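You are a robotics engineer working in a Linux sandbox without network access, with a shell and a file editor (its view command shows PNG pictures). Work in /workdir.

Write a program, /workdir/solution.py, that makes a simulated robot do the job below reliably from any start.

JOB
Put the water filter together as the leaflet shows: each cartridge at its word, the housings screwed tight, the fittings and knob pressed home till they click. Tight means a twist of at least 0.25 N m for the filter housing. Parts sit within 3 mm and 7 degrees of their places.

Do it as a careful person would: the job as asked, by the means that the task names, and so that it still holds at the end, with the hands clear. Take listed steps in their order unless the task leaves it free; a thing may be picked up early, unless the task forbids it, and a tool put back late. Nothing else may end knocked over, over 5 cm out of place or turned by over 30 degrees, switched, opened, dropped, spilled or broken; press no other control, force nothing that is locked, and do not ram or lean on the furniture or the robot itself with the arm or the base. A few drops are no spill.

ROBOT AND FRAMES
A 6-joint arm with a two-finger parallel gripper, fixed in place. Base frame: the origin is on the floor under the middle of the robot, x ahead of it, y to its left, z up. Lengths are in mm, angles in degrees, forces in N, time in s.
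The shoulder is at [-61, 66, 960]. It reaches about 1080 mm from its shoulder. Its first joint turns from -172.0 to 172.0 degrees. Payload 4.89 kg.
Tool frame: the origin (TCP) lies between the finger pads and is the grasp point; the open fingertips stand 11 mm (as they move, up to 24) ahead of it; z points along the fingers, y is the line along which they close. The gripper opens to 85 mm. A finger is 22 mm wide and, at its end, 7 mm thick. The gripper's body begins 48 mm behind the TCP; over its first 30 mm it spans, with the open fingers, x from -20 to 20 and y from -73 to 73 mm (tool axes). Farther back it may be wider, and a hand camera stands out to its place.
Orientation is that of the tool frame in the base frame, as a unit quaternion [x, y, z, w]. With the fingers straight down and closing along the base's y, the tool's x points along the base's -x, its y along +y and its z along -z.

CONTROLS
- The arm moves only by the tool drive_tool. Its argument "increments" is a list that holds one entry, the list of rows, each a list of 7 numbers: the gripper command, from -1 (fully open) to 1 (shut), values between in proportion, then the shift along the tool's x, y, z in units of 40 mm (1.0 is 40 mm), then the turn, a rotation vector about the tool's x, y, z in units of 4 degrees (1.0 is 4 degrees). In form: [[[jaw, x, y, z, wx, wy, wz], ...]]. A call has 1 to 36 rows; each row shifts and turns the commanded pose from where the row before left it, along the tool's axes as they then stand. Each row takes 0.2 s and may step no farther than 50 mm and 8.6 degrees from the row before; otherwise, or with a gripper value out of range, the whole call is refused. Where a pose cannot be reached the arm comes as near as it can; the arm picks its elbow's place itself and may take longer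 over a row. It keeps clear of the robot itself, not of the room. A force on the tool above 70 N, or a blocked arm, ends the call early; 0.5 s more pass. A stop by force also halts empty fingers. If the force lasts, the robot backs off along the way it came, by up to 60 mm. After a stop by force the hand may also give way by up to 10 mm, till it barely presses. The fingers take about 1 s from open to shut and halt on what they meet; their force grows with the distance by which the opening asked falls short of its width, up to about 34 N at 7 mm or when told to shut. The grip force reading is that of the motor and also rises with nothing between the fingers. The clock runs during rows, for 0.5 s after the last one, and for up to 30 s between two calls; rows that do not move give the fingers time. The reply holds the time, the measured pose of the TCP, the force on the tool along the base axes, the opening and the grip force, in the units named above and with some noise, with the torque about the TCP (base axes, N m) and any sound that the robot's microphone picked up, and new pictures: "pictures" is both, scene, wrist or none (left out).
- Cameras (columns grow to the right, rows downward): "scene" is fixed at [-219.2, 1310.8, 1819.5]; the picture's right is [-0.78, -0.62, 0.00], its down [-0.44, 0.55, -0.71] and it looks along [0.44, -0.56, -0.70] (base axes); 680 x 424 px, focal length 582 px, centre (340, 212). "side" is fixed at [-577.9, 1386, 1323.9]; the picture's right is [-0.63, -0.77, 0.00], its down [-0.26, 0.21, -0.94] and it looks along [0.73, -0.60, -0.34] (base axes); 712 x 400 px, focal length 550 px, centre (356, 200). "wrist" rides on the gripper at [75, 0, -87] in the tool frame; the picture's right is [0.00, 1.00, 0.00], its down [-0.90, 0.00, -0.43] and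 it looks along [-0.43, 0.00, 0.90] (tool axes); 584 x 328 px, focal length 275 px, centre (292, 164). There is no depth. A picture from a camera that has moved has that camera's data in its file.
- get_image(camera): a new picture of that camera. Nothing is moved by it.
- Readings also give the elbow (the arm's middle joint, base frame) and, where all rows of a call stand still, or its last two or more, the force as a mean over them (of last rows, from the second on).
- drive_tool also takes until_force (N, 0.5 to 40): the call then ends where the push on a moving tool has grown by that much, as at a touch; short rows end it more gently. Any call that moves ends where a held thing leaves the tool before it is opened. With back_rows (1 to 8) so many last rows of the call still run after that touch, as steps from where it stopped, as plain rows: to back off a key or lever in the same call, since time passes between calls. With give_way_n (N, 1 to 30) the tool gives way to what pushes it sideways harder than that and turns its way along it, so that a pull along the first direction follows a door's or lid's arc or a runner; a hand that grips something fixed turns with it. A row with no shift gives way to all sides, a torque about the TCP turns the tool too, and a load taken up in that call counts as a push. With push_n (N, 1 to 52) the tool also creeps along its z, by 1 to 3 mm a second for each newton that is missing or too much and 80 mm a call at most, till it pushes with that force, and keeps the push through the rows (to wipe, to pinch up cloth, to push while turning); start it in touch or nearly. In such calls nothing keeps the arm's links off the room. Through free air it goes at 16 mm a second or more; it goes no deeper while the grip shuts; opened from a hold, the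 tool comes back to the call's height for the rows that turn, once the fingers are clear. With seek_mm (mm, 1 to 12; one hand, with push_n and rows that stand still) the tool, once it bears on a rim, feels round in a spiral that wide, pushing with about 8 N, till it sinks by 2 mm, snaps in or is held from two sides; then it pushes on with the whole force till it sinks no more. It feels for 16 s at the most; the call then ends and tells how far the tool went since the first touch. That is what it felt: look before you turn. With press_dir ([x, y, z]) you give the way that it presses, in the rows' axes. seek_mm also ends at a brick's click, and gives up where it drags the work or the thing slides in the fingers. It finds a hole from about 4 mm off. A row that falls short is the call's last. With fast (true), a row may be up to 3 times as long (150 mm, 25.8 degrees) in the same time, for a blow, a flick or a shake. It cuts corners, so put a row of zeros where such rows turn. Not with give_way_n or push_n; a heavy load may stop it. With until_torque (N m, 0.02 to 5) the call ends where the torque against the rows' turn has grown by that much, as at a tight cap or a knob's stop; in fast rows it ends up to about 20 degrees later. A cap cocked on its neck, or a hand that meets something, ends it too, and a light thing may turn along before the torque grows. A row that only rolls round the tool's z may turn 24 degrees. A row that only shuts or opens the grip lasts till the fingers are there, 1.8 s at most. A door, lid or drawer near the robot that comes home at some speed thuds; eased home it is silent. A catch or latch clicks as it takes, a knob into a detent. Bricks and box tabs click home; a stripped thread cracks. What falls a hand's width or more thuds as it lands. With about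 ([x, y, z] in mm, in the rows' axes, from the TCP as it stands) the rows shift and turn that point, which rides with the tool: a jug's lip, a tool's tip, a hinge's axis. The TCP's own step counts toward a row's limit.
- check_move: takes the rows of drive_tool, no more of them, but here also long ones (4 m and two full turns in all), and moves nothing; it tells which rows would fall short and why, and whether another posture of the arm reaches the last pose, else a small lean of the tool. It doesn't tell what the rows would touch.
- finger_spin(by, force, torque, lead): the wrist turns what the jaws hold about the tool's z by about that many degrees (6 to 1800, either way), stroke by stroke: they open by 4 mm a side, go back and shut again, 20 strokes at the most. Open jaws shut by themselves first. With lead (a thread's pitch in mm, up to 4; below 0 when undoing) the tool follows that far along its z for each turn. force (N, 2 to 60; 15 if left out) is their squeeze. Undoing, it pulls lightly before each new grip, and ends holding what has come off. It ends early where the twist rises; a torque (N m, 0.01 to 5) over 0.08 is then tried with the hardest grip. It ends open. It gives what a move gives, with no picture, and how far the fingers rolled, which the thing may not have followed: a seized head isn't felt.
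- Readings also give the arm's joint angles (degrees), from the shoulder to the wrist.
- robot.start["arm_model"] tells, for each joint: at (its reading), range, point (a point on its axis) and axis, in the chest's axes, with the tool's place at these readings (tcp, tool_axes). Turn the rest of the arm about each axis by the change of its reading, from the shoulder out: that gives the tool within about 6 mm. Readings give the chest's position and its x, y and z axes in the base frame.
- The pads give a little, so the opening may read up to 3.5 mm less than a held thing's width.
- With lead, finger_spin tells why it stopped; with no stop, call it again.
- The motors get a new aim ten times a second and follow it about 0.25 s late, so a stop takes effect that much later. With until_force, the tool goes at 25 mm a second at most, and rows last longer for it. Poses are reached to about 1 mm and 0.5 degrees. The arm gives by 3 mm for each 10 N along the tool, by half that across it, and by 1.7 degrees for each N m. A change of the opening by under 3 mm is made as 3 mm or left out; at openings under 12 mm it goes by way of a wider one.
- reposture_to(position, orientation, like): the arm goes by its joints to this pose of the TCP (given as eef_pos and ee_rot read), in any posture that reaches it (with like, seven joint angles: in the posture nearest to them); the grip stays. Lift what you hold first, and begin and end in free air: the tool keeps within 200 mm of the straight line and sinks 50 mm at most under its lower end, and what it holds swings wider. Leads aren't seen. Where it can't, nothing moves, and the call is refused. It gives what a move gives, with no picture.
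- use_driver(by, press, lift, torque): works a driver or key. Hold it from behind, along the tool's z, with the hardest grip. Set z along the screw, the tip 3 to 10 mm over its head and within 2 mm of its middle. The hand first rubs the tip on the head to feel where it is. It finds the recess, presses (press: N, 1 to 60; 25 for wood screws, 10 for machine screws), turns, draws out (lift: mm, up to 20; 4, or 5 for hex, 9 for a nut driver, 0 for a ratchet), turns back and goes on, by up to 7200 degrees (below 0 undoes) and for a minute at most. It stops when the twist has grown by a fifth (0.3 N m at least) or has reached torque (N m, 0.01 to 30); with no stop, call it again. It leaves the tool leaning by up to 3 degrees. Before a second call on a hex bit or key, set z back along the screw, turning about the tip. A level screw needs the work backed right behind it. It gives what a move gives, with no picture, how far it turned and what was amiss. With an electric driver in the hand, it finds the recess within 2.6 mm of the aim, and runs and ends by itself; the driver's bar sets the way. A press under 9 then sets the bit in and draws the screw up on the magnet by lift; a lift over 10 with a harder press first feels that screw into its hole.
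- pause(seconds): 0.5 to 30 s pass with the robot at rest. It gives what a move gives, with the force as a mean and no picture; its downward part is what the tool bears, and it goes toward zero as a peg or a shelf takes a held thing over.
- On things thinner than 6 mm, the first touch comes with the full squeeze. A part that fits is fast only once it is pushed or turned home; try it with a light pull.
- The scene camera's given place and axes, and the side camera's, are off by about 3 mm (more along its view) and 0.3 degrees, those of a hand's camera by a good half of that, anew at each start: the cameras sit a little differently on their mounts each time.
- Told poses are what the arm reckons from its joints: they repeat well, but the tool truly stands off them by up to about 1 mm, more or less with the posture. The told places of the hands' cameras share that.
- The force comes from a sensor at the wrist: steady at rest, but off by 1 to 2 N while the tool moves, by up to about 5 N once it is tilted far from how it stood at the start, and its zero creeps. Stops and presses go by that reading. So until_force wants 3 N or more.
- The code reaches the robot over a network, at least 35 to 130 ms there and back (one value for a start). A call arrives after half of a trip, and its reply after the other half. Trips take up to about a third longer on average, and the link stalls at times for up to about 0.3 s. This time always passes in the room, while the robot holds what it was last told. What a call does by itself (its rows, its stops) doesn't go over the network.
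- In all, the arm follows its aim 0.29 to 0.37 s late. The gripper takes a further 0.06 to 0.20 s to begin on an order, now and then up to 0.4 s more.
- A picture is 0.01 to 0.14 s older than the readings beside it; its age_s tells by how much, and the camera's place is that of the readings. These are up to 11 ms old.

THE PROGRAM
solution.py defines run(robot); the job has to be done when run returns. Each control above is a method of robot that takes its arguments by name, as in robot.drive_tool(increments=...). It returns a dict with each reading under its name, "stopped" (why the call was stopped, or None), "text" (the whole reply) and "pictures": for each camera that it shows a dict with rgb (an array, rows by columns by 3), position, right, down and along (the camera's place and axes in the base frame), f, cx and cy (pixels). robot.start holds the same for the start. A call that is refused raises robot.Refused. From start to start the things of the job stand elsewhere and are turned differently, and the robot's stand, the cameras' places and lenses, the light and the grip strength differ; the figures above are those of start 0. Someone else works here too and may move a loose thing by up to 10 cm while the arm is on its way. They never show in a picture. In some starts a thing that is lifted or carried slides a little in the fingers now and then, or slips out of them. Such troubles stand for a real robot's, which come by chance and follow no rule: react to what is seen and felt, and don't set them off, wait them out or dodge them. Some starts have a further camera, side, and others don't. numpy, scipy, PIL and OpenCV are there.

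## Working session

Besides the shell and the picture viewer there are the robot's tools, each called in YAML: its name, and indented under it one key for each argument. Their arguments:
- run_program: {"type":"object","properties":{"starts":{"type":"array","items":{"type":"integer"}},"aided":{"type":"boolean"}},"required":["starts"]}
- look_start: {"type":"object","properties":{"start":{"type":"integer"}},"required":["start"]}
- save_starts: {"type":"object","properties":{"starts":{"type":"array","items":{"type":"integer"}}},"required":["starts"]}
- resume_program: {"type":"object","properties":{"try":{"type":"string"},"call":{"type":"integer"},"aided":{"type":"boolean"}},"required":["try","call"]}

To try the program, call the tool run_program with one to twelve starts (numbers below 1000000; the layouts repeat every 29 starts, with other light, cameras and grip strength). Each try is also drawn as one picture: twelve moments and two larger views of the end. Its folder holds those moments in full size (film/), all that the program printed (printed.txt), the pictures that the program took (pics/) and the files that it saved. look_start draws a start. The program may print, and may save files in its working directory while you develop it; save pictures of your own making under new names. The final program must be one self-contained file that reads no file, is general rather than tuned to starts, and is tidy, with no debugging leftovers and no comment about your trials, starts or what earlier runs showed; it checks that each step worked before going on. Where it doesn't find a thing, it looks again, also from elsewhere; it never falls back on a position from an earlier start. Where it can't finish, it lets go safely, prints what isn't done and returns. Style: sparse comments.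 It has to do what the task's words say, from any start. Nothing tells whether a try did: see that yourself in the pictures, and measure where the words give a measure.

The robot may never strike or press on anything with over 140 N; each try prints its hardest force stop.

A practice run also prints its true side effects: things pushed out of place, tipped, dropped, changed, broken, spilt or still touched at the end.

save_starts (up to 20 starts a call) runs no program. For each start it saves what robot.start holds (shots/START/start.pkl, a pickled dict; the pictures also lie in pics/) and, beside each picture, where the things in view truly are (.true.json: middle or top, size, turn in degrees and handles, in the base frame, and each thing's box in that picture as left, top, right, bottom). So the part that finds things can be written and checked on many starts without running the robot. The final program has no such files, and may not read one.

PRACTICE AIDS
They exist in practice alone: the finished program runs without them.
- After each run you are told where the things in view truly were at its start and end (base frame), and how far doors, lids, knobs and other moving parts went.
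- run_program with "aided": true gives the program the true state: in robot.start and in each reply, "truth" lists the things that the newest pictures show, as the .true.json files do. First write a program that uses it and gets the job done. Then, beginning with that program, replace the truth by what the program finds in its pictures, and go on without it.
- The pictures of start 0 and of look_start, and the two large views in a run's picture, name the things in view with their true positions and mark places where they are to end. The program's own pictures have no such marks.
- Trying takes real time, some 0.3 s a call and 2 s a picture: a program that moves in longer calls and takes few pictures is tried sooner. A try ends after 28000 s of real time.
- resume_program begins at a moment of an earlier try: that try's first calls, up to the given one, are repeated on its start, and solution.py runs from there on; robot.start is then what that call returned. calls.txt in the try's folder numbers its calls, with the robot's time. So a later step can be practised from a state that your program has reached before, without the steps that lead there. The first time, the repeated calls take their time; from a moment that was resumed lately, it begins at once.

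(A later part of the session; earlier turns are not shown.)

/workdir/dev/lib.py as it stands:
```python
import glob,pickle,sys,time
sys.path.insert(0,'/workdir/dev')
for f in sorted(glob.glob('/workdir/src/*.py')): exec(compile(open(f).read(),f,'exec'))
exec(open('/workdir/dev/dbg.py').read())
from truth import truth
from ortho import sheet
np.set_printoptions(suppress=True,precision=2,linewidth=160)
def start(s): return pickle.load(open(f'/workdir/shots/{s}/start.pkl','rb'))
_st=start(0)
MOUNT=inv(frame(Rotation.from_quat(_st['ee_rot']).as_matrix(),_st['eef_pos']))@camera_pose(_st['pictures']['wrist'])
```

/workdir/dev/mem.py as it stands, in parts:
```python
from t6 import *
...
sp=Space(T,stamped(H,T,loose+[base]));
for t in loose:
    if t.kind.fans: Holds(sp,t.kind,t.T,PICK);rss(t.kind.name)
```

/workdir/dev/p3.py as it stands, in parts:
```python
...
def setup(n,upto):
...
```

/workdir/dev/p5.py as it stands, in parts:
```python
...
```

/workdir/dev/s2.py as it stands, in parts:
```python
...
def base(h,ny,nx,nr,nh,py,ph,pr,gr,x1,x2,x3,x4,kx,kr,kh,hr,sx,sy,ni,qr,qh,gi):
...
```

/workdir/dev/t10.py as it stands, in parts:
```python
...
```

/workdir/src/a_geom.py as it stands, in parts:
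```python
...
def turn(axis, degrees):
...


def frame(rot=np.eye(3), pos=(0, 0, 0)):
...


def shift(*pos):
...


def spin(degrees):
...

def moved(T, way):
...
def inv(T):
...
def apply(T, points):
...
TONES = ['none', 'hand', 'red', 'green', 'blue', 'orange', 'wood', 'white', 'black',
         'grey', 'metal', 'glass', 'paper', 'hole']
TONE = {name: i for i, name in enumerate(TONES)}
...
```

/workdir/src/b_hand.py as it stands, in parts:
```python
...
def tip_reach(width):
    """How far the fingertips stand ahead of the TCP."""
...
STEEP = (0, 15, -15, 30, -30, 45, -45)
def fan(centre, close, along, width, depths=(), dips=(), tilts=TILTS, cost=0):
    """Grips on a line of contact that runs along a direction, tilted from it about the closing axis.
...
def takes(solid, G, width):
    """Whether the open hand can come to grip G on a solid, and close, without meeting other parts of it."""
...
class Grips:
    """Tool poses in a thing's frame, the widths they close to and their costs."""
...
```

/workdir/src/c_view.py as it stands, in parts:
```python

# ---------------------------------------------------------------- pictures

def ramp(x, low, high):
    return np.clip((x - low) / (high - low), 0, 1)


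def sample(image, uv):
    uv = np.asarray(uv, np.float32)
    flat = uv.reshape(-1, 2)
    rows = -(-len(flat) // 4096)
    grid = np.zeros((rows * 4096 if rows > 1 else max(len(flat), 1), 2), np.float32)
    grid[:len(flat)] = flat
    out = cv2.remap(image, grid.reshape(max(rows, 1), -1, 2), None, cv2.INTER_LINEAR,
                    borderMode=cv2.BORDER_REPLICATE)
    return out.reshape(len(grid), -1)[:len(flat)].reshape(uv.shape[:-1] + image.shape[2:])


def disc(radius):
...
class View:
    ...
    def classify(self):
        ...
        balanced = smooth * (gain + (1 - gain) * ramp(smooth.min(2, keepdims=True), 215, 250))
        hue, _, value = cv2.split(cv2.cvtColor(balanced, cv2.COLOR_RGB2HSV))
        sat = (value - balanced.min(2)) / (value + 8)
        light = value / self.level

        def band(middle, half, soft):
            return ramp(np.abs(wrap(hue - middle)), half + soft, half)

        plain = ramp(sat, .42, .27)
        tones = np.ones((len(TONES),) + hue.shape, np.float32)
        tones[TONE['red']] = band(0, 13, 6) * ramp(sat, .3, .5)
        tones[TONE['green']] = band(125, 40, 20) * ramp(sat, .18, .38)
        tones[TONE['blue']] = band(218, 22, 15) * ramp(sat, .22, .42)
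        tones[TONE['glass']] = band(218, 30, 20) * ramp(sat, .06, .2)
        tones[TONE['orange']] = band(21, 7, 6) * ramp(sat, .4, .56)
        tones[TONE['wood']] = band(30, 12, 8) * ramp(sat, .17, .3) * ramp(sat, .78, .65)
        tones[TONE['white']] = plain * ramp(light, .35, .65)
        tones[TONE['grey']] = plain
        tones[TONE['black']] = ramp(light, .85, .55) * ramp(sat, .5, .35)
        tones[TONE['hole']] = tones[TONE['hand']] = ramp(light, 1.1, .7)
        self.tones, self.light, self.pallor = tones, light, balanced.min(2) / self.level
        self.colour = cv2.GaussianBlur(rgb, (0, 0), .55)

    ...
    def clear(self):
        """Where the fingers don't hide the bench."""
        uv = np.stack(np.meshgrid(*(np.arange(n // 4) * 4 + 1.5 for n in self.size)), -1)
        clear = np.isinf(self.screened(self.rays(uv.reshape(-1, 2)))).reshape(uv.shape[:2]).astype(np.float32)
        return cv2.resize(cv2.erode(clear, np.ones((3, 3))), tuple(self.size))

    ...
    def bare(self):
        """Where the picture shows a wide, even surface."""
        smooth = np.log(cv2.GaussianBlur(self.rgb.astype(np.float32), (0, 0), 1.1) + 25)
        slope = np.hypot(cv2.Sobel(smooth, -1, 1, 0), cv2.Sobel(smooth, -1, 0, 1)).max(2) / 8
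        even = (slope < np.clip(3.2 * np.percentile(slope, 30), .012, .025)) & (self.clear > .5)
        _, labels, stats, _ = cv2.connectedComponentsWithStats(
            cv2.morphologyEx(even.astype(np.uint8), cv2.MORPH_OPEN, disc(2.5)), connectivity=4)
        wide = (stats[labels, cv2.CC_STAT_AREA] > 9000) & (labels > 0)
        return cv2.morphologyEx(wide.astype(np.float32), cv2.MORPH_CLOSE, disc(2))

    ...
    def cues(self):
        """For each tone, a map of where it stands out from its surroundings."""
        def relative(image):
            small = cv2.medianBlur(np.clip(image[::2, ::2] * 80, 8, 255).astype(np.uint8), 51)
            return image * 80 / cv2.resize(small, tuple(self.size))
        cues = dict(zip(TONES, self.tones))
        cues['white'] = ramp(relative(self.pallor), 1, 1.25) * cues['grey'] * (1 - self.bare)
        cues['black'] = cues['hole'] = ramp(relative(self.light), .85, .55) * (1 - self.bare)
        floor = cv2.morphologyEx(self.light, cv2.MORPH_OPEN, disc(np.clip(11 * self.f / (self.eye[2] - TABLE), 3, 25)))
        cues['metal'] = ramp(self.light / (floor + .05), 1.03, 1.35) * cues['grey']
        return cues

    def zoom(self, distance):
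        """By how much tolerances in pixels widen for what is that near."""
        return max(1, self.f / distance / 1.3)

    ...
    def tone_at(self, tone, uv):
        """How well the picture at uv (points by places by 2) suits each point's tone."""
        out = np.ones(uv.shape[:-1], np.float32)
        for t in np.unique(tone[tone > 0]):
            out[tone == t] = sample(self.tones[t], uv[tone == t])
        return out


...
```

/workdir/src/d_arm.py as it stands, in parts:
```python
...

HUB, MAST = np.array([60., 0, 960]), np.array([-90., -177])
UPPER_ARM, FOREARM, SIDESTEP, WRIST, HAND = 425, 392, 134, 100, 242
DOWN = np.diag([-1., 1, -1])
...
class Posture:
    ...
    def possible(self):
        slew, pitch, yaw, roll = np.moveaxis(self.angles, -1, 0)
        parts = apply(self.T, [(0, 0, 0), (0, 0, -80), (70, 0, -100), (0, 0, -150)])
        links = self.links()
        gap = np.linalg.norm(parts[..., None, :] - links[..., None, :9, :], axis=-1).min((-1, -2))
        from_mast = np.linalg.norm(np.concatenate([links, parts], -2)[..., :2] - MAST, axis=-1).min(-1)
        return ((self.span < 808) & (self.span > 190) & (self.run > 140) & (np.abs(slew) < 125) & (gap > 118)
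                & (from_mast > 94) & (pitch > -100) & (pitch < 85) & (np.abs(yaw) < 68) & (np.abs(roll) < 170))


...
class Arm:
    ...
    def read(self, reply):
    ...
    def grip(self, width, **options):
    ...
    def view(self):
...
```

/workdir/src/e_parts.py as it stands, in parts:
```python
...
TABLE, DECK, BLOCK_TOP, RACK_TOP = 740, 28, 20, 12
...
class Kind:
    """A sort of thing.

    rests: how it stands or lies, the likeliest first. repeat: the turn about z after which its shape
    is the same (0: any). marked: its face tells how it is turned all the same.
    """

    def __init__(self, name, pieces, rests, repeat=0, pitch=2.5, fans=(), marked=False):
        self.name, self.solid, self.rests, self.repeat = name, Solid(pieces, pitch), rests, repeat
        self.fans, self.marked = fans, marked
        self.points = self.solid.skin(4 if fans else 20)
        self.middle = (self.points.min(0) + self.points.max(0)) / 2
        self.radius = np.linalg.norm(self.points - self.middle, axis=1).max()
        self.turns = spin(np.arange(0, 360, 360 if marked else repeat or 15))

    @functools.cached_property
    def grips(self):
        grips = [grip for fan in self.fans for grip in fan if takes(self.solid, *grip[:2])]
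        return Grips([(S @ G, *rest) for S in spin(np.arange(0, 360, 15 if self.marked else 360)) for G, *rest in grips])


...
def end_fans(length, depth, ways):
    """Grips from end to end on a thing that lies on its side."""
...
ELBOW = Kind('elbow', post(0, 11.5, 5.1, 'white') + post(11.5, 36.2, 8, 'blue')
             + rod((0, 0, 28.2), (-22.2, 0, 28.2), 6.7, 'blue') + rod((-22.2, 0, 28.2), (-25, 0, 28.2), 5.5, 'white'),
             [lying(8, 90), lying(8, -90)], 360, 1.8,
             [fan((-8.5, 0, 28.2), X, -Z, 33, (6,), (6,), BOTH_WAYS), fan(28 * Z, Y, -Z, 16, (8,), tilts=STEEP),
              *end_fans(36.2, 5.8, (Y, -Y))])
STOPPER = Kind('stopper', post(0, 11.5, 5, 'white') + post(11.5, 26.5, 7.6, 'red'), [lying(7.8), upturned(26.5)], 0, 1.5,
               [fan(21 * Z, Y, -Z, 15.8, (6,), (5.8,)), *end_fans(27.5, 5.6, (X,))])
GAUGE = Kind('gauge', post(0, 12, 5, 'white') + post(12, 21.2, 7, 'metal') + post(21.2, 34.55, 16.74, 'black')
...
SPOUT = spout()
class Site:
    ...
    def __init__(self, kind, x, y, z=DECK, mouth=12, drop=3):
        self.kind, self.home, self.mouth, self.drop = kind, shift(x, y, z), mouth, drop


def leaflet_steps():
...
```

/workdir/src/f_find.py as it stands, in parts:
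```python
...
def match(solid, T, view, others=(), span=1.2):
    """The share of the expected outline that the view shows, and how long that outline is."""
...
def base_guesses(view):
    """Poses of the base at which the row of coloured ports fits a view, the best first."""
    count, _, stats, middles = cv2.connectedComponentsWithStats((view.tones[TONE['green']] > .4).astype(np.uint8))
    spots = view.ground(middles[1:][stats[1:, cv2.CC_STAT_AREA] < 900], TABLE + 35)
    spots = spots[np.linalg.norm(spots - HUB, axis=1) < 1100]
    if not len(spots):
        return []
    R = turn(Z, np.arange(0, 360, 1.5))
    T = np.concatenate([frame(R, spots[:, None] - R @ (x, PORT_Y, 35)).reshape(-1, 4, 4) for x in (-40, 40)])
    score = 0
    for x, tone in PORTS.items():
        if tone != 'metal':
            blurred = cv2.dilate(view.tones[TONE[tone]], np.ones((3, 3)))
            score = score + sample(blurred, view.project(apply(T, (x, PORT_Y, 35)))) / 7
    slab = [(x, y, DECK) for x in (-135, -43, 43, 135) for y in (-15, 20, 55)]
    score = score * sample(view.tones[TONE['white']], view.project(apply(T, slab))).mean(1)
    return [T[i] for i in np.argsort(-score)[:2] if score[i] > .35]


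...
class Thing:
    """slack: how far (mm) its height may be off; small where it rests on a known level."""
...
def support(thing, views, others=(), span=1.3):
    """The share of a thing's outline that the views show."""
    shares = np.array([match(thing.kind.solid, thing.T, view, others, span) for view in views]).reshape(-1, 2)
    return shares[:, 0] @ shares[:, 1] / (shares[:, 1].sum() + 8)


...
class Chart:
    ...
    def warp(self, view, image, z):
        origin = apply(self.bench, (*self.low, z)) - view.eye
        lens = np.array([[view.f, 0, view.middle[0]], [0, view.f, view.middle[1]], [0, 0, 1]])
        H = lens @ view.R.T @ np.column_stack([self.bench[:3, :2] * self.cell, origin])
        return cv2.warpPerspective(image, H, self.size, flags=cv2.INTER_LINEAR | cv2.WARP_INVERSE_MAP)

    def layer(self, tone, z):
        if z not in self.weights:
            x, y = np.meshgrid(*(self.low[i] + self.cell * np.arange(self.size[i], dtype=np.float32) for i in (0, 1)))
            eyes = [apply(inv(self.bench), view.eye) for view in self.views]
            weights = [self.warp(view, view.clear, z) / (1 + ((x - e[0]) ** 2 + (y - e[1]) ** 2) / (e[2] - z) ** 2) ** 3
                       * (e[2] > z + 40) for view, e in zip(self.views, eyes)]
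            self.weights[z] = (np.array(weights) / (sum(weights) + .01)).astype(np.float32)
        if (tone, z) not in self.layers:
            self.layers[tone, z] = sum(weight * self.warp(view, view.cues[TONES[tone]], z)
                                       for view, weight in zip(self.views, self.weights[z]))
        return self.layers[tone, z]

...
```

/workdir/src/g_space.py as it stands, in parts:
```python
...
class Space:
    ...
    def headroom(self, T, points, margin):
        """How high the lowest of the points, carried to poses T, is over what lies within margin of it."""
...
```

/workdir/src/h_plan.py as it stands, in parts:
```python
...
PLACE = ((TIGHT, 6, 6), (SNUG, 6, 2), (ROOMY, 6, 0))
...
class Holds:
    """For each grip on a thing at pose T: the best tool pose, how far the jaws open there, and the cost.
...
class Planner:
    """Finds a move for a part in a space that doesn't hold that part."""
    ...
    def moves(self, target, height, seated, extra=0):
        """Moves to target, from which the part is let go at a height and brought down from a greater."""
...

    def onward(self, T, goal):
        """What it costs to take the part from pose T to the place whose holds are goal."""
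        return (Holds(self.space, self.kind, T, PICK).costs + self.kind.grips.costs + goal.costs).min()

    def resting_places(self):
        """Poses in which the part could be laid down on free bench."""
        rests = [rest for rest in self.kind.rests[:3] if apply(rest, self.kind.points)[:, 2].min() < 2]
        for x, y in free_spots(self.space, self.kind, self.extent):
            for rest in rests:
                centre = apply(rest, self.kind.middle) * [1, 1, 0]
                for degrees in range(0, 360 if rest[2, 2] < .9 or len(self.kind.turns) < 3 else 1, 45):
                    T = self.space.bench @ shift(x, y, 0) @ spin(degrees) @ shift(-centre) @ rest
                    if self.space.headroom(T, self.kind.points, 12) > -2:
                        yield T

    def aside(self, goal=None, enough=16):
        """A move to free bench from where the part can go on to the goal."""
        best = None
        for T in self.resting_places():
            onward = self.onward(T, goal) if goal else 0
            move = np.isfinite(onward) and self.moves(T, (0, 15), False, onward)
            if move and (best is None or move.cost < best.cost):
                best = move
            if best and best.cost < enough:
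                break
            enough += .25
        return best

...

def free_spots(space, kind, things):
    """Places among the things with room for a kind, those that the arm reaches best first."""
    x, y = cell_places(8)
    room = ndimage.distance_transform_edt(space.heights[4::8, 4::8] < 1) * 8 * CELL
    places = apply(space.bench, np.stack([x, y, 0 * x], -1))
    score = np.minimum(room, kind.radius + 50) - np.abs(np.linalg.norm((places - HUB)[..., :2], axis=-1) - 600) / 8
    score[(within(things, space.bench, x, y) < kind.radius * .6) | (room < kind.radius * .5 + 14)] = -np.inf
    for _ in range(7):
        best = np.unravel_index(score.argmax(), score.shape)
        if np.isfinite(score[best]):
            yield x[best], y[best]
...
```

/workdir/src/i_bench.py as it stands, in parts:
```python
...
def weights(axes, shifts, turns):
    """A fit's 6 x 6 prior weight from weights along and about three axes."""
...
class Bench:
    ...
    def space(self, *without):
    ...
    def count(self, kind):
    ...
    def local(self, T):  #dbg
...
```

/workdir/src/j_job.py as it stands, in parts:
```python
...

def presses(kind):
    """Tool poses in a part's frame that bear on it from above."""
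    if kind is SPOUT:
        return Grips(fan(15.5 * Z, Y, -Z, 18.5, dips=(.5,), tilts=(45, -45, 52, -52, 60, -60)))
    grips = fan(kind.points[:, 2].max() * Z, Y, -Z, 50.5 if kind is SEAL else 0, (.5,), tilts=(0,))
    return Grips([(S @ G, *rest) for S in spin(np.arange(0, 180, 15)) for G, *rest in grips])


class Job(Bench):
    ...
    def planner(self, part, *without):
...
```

```bash
cd /workdir && python - <<'EOF'
import re
def sub(f,a,b,n=1):
    s=open(f).read(); assert a in s,(f,a); open(f,'w').write(s.replace(a,b) if n==0 else s.replace(a,b,n))
f='src/c_view.py'
s=open(f).read()
i=s.index("        plain = ramp(sat, .42, .27)"); j=s.index("        self.colour = cv2.GaussianBlur(rgb, (0, 0), .55)")
s=s[:i]+'''        plain, dark = ramp(sat, .42, .27), levels(ramp(light, 1.1, .7))
        self.tones = {'red': levels(band(0, 13, 6) * ramp(sat, .3, .5)),
                      'green': levels(band(125, 40, 20) * ramp(sat, .18, .38)),
                      'blue': levels(band(218, 22, 15) * ramp(sat, .22, .42)),
                      'glass': levels(band(218, 30, 20) * ramp(sat, .06, .2)),
                      'orange': levels(band(21, 7, 6) * ramp(sat, .4, .56)),
                      'wood': levels(band(30, 12, 8) * ramp(sat, .17, .3) * ramp(sat, .78, .65)),
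                      'white': levels(plain * ramp(light, .35, .65)),
                      'black': levels(ramp(light, .85, .55) * ramp(sat, .5, .35)),
                      'grey': levels(plain), 'hole': dark, 'hand': dark}
        self.light, self.pallor = light, levels(balanced.min(2) / self.level / PALEST)
'''+s[j:]
s=s.replace('''def sample(image, uv):
''','''def levels(share):
    """An image of shares from 0 to 1, packed into bytes."""
    return np.clip(share * 255 + .5, 0, 255).astype(np.uint8)


def shares(image):
    return image * np.float32(1 / 255) if image.dtype == np.uint8 else image


def sample(image, uv):
''').replace("    return out.reshape(len(grid), -1)[:len(flat)].reshape(uv.shape[:-1] + image.shape[2:])","    return shares(out.reshape(len(grid), -1)[:len(flat)].reshape(uv.shape[:-1] + image.shape[2:]))")
s=s.replace("# ---------------------------------------------------------------- pictures\n\n","# ---------------------------------------------------------------- pictures\n\nPALEST = 3.2\n\n\n")
s=s.replace("        return cv2.resize(cv2.erode(clear, np.ones((3, 3))), tuple(self.size))","        return levels(cv2.resize(cv2.erode(clear, np.ones((3, 3))), tuple(self.size)))")
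s=s.replace("(self.clear > .5)","(self.clear > 127)").replace("cv2.morphologyEx(wide.astype(np.float32), cv2.MORPH_CLOSE, disc(2))","cv2.morphologyEx(levels(wide), cv2.MORPH_CLOSE, disc(2))")
i=s.index("        cues = dict(zip(TONES, self.tones))"); j=s.index("    def zoom(self")
s=s[:i]+'''        plain, busy = shares(self.tones['grey']), 1 - shares(self.bare)
        dark = levels(ramp(relative(self.light), .85, .55) * busy)
        floor = cv2.morphologyEx(self.light, cv2.MORPH_OPEN, disc(np.clip(11 * self.f / (self.eye[2] - TABLE), 3, 25)))
        return {**self.tones, 'black': dark, 'hole': dark,
                'white': levels(ramp(relative(PALEST * shares(self.pallor)), 1, 1.25) * plain * busy),
                'metal': levels(ramp(self.light / (floor + .05), 1.03, 1.35) * plain)}

'''+s[j:]
s=s.replace('''        for t in np.unique(tone[tone > 0]):
            out[tone == t] = sample(self.tones[t], uv[tone == t])''','''        for t in np.unique(tone):
            if TONES[t] in self.tones:
                out[tone == t] = sample(self.tones[TONES[t]], uv[tone == t])''')
open(f,'w').write(s)
f='src/f_find.py'
sub(f,"(view.tones[TONE['green']] > .4)","(view.tones['green'] > 100)")
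sub(f,"view.tones[TONE[tone]]","view.tones[tone]")
sub(f,"view.tones[TONE['white']]","view.tones['white']")
sub(f,"        return cv2.warpPerspective(image, H, self.size, flags=cv2.INTER_LINEAR | cv2.WARP_INVERSE_MAP)","        return shares(cv2.warpPerspective(image, H, self.size, flags=cv2.INTER_LINEAR | cv2.WARP_INVERSE_MAP))")
sub(f,"            self.weights[z] = (np.array(weights) / (sum(weights) + .01)).astype(np.float32)","            self.weights[z] = levels(np.array(weights) / (sum(weights) + .01))")
sub(f,"sum(weight * self.warp(","sum(shares(weight) * self.warp(")
sub(f,"    shares = np.array([match(thing.kind.solid, thing.T, view, others, span) for view in views]).reshape(-1, 2)\n    return shares[:, 0] @ shares[:, 1] / (shares[:, 1].sum() + 8)","    share, length = np.array([match(thing.kind.solid, thing.T, view, others, span) for view in views]).reshape(-1, 2).T\n    return share @ length / (length.sum() + 8)")
sub(f,"            eyes = [apply(inv(self.bench), view.eye) for view in self.views]","            eyes = [apply(inv(self.bench), view.eye).tolist() for view in self.views]")
f='src/d_arm.py'
sub(f,"""        from_mast = np.linalg.norm(np.concatenate([links, parts], -2)[..., :2] - MAST, axis=-1).min(-1)
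""","""        points = np.concatenate([links, parts], -2)
        girth = np.where(np.isin(np.arange(points.shape[-2]), range(2, 8)), 72, 92) + 150 * (points[..., 2] > MAST_HEAD)
        from_mast = (np.linalg.norm(points[..., :2] - MAST, axis=-1) - girth).min(-1)
""")
sub(f,"(from_mast > 94)","(from_mast > 0)")
sub(f,"HUB, MAST = np.array([60., 0, 960]), np.array([-90., -177])","HUB, MAST, MAST_HEAD = np.array([60., 0, 960]), np.array([-90., -177]), 1425")
EOF
sed -i 's/^for t in loose:/print([(t.kind.name[:4],round(float(t.share),2)) for t in loose])\nfor t in loose[:0]:/' dev/mem.py; python dev/mem.py; python dev/t10.py | cut -c1-60; grep survey runs/020_start69/log.txt
```

```text
import 88 88 1.4
views 174 174 4.1
fit 177 177 7.9
leaflet 220 196 10.5
block 220 198 13.0
rack 222 197 16.8
housing 242 217 19.9
mineral cartridge 249 223 21.6
carbon cartridge 249 223 22.8
silt cartridge 249 223 24.5
seal 252 227 25.5
link 256 231 26.6
elbow 256 231 27.4
stopper 256 231 28.2
gauge 256 231 28.7
knob 256 231 29.8
spout 256 233 34.2
strange 290 240 35.4
strange 292 262 35.9
[('leaf', 1.0), ('bloc', 0.7), ('rack', 0.46), ('hous', 0.64), ('hous', 0.61), ('hous', 0.59), ('mine', 0.57), ('carb', 0.69), ('silt', 0.77), ('seal', 0.83), ('seal', 0.81), ('seal', 0.76), ('link', 0.79), ('link', 0.71), ('elbo', 0.71), ('stop', 0.87), ('gaug', 0.6), ('knob', 0.85), ('spou', 0.53)]
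170 780 first bad slew -113.0 model last ok 0.0 d 86 at z 10
170 900 first bad slew -113.0 model last ok -110.0 d 86 at z
170 1000 first bad slew -113.0 model last ok -110.0 d 86 at 
170 1100 first bad slew -113.0 model last ok -110.0 d 86 at 
170 1180 first bad slew -113.0 model last ok -104.0 d 86 at 
170 1250 first bad slew -80.0 model last ok 0.0 d 178 at z 1
170 1350 first bad slew -80.0 model last ok 0.0 d 178 at z 1
260 780 first bad slew -108.5 model last ok -108.5 d 86 at z
260 900 first bad slew -107.0 model last ok -108.5 d 92 at z
260 1000 first bad slew -107.0 model last ok -108.5 d 92 at 
260 1100 first bad slew -107.0 model last ok -108.5 d 92 at 
260 1180 first bad slew -107.0 model last ok -108.5 d 92 at 
260 1250 first bad slew -92.0 model last ok 0.0 d 144 at z 1
260 1350 first bad slew -92.0 model last ok 0.0 d 144 at z 1
380 780 first bad slew -110.0 model last ok -107.0 d 80 at z
380 900 first bad slew -116.0 model last ok -111.5 d 57 at z
380 1000 first bad slew -116.0 model last ok -113.0 d 57 at 
380 1100 first bad slew -116.0 model last ok -111.5 d 57 at 
380 1180 first bad slew -116.0 model last ok -111.5 d 57 at 
380 1250 first bad slew -102.5 model last ok 0.0 d 108 at z 
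380 1350 first bad slew -98.0 model last ok 0.0 d 124 at z 1
550 780 first bad slew -116.0 model last ok -110.0 d 70 at z
550 900 first bad slew -111.5 model last ok -105.5 d 75 at z
550 1000 first bad slew -110.0 model last ok -105.5 d 80 at 
550 1100 first bad slew -110.0 model last ok -105.5 d 80 at 
550 1180 first bad slew -110.0 model last ok -105.5 d 80 at 
550 1250 first bad slew -111.5 model last ok -105.5 d 75 at 
550 1350 first bad slew -80.0 model last ok 0.0 d 221 at z 1
survey [('leaf', 1.0), ('bloc', 0.7), ('rack', 0.46), ('hous', 0.64), ('hous', 0.61), ('hous', 0.59), ('mine', 0.58), ('carb', 0.68), ('silt', 0.78), ('seal', 0.82), ('seal', 0.81), ('seal', 0.76), ('link', 0.79), ('link', 0.7), ('elbo', 0.72), ('stop', 0.86), ('gaug', 0.6), ('knob', 0.86), ('spou', 0.53)]
```

```bash
cd /workdir && cat > dev/sub.py <<'EOF'
def sub(f,a,b):
    f='/workdir/src/'+f+'.py';s=open(f).read(); assert s.count(a)==1,(f,s.count(a),a); open(f,'w').write(s.replace(a,b))
def span(f,a,b,new):
    f='/workdir/src/'+f+'.py';s=open(f).read(); assert s.count(a)==1,(f,s.count(a),a); i=s.index(a);j=s.index(b,i) if b else len(s); open(f,'w').write(s[:i]+new+s[j:])
EOF
cd dev && python - <<'EOF'
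from sub import *
sub('d_arm','range(2, 8)','range(2, 6)')
sub('e_parts',"[fan(21 * Z, Y, -Z, 15.8, (6,), (5.8,)), *end_fans(27.5, 5.6, (X,))])",
 "[fan(21 * Z, Y, -Z, 15.8, (6,), (5.8,)), fan(23.5 * Z, Y, -Z, 15.8, dips=(5.6, 3.5), cost=.5),\n                *end_fans(27.5, 5.6, (X,))])")
sub('e_parts',"              *end_fans(36.2, 5.8, (Y, -Y))])",
"""              *end_fans(36.2, 5.8, (Y, -Y)),
              *(fan(centre, close, way, width, (5.8,), tilts=STEEP[:5], cost=6) for way in (Y, -Y)
                for centre, close, width in (((-21.5, 0, 28.2), Z, 13.4), (9 * Z, X, 16)))])""")
span('j_job',"    if kind is SPOUT:\n        return Grips(fan(15.5","    grips = fan(kind.points","""    if kind is SPOUT:
        corner = shift(11, 0, -tip_reach(8.8))
        grips = [(spin(way) @ frame(turn(Y, tilt) @ DOWN, (-1.5, 0, 32.1)) @ corner @ spin(flip), 8.8, 0)
                 for way in (-30, 0, 30, 60, 120, 180) for tilt in (45, 52, 60) for flip in (0, 180)]
        return Grips([grip for grip in grips if takes(kind.solid, moved(grip[0], 2 * Z), grip[1])])
""")
sub('j_job','def presses(kind):','@functools.cache\ndef presses(kind):')
span('h_plan',"    def onward(self, T, goal):","    def resting_places","""    def via(self, T, height, seated, goal, site):
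        \"\"\"A move to pose T, if the part can go on from there to its site; goal: the holds at that site.\"\"\"
        later = Planner(self.space, Thing(self.kind, T), self.extent)
        onward = (later.picks.costs + self.kind.grips.costs + goal.costs).min()
        move = np.isfinite(onward) and self.moves(T, height, seated, onward + 2)
        return move if move and later.moves(goal.target, site.heights, True) else None

""")
span('h_plan',"    def aside(self, goal=None","def free_spots","""    def aside(self, goal=None, site=None):
        \"\"\"A move to free bench; with a site, to a place from where the part can go on to it.\"\"\"
        best, enough = None, 18
        for T in self.resting_places():
            move = self.via(T, (0, 15), False, goal, site) if site else self.moves(T, (0, 15), False)
            if move and (best is None or move.cost < best.cost):
                best = move
            if best and best.cost < enough + self.picks.costs.min():
                break
            enough += .25
        return best

    def home(self, site, base):
        \"\"\"The first move on the part's way to a site.\"\"\"
        target = base @ site.home
        options = [self.moves(target, site.heights, True)]
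        if options[0] and options[0].cost < 14:
            return options[0]
        goal = Holds(self.space, self.kind, moved(target, site.drop * Z), PLACE)
        goal.target = target
        if not np.isfinite(goal.costs).any() or not np.isfinite(self.picks.costs).any():
            return None
        if len(self.kind.turns) == 1 and np.linalg.norm(self.part.T[:3, 3] - target[:3, 3]) > 10:
            for T in target @ spin(np.arange(45, 360, 45)):
                if self.space.headroom(T, self.kind.points[self.kind.points[:, 2] > 17], 4) > 2:
                    options.append(self.via(T, site.heights, True, goal, site))
        if not any(options):
            options.append(self.aside(goal, site))
        return min(filter(None, options), key=lambda move: move.cost, default=None)


""")
sub('e_parts',"shift(x, y, z), mouth, drop\n","shift(x, y, z), mouth, drop\n        self.heights = drop, mouth + 14\n")
EOF
time python p1.py "[60,63,66,61,69,71,73,81]"
```

```text
60 2 seal(12,0/0,w6) seal(12,0/0,w6) seal(12,0/0,w6) hous(2,14/15,w56)NOPATH link>table(9,14/15,w11) stop>table(22,9/10,w16) stop(14,30/60,w16) FAIL elbow
63 5 seal(12,0/0,w6) seal(12,0/0,w6) seal(12,0/0,w6) hous>table(9,14/14,w56) hous>table(13,33/59,w56) link(15,45/44,w42) stop>table(17,29/30,w16) FAIL elbow
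66 8 seal(12,0/0,w6) seal(12,0/0,w6) seal(12,0/0,w6) hous>table(13,21/15,w56) hous>table(7,38/52,w56) link(10,29/30,w42) stop>table(15,0/0,w16) FAIL elbow
61 3 seal(12,0/0,w6) seal(12,0/0,w6) seal(12,0/0,w6) stop(23,29/60,w16) FAIL elbow
69 11 seal(12,0/0,w6) seal(12,0/0,w6) seal(12,0/0,w6) stop>table(12,15/15,w16) FAIL elbow
71 13 seal(12,0/0,w6) seal(12,0/0,w6) seal(12,0/0,w6) hous>table(13,15/0,w56) FAIL housing
73 15 seal(12,0/0,w6) seal(12,0/0,w6) seal(12,0/0,w6) hous(9,33/60,w56) elbo>port(18,29/59,w33) spou>table(13,4/4,w9,4s) 16s
81 23 seal(12,0/0,w6) seal(12,0/0,w6) seal(12,0/0,w6) hous(17,24/69,w56) stop>table(13,0/0,w16) FAIL elbow
real	2m14.164s
user	2m11.061s
sys	0m4.180s
```

```bash
cd /workdir/dev && cat > p4.py <<'EOF'
from p3 import *
for n in eval(sys.argv[1]):
    job,sites=setup(n,range(12));s=sites[12]
    part=[t for t in job.loose if t.kind is ELBOW][0]
    print(n,job.local(part.T),'Yup',(inv(job.base.T)@part.T)[2,1].round())
    pl=job.planner(part);target=job.base.T@s.home
    ok=np.flatnonzero(np.isfinite(pl.picks.costs));print(' picks',[(int(i),int(pl.picks.costs[i])) for i in ok])
    goal=Holds(pl.space,ELBOW,moved(target,3*Z),PLACE);goal.target=target
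    for a in range(0,360,45):
        T=target@spin(a);pc=Holds(pl.space,ELBOW,moved(T,3*Z),PLACE).costs
        m=pl.moves(T,s.heights,True)
        print('  ',a,(pc+pl.picks.costs).min().round(1),m and m.cost.round(1),np.flatnonzero(np.isfinite(pc))[[0,-1]] if np.isfinite(pc).any() else '', bool(a and pl.via(T,s.heights,True,goal,s)))
EOF
python p4.py "[60,63,66,61,69,81]"; rm -f /tmp/hm.png; python p5.py "[61,69,71,81]"
```

```text
60 (array([388.2, 165.1,   8. ]), 'tilt', 90.0, 'yaw', -58.9) Yup 1.0
 picks [(82, 1), (83, 1), (84, 3), (85, 3), (87, 1), (89, 0), (91, 1), (93, 0), (134, 0), (135, 0), (140, 0), (141, 0), (146, 0), (147, 0), (166, 0), (167, 0), (174, 1), (175, 0)]
   0 inf None [  0 107] False
   45 inf None [  2 114] False
   90 inf None [  0 111] False
   135 inf None [  0 114] False
   180 inf None [102 105] False
   225 inf None [ 54 113] False
   270 inf None [  2 109] False
   315 inf None [  0 113] False
63 (array([311.7,  11.5,   8. ]), 'tilt', 90.0, 'yaw', 97.1) Yup 1.0
 picks [(166, 0)]
   0 inf None [  0 115] False
   45 inf None [  3 114] False
   90 inf None [  0 111] False
   135 inf None [  0 114] False
   180 inf None [102 113] False
   225 inf None [ 54 113] False
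   270 inf None [  2 109] False
   315 inf None [  0 113] False
66 (array([102.8, 101.1,   8. ]), 'tilt', 90.0, 'yaw', 131.0) Yup 1.0
 picks [(75, 0), (79, 0), (81, 1), (82, 0), (83, 0), (84, 1), (85, 1), (135, 3), (141, 3), (147, 3), (166, 0), (167, 0), (174, 9), (175, 10)]
   0 inf None [  0 107] False
   45 inf None [  3 114] False
   90 inf None [  0 111] False
   135 inf None [  0 114] False
   180 inf None [102 105] False
   225 inf None [ 54 113] False
   270 inf None [  2 109] False
   315 inf None [  0 113] False
61 (array([233.9, -75.7,   8. ]), 'tilt', 90.0, 'yaw', -62.2) Yup -1.0
 picks []
   0 inf None [  0 115] False
   45 inf None [  3 114] False
   90 inf None [  0 111] False
   135 inf None [  0 114] False
   180 inf None [102 113] False
   225 inf None [ 54 113] False
   270 inf None [  2 109] False
   315 inf None [  0 113] False
69 (array([330.4, 249.6,   8. ]), 'tilt', 90.0, 'yaw', -117.7) Yup 1.0
 picks []
   0 inf None [  0 114] False
   45 inf None [  2 114] False
   90 inf None [  0 111] False
   135 inf None [  0 115] False
   180 inf None [102 113] False
   225 inf None [ 54 113] False
   270 inf None [  2 109] False
   315 inf None [  0 113] False
81 (array([112.4, 150.8,   8. ]), 'tilt', 90.0, 'yaw', -16.0) Yup 1.0
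 picks [(75, 0), (77, 0), (79, 0), (81, 0), (82, 0), (83, 0), (84, 0), (85, 0), (87, 0), (89, 0), (91, 1), (93, 0), (95, 4), (134, 4), (140, 4), (146, 1), (166, 1), (174, 0), (175, 0)]
   0 inf None [  0 114] False
   45 inf None [  2 114] False
   90 inf None [  0 111] False
   135 inf None [  0 115] False
   180 inf None [102 113] False
   225 inf None [ 54 113] False
   270 inf None [  2 109] False
   315 inf None [  0 113] False
```

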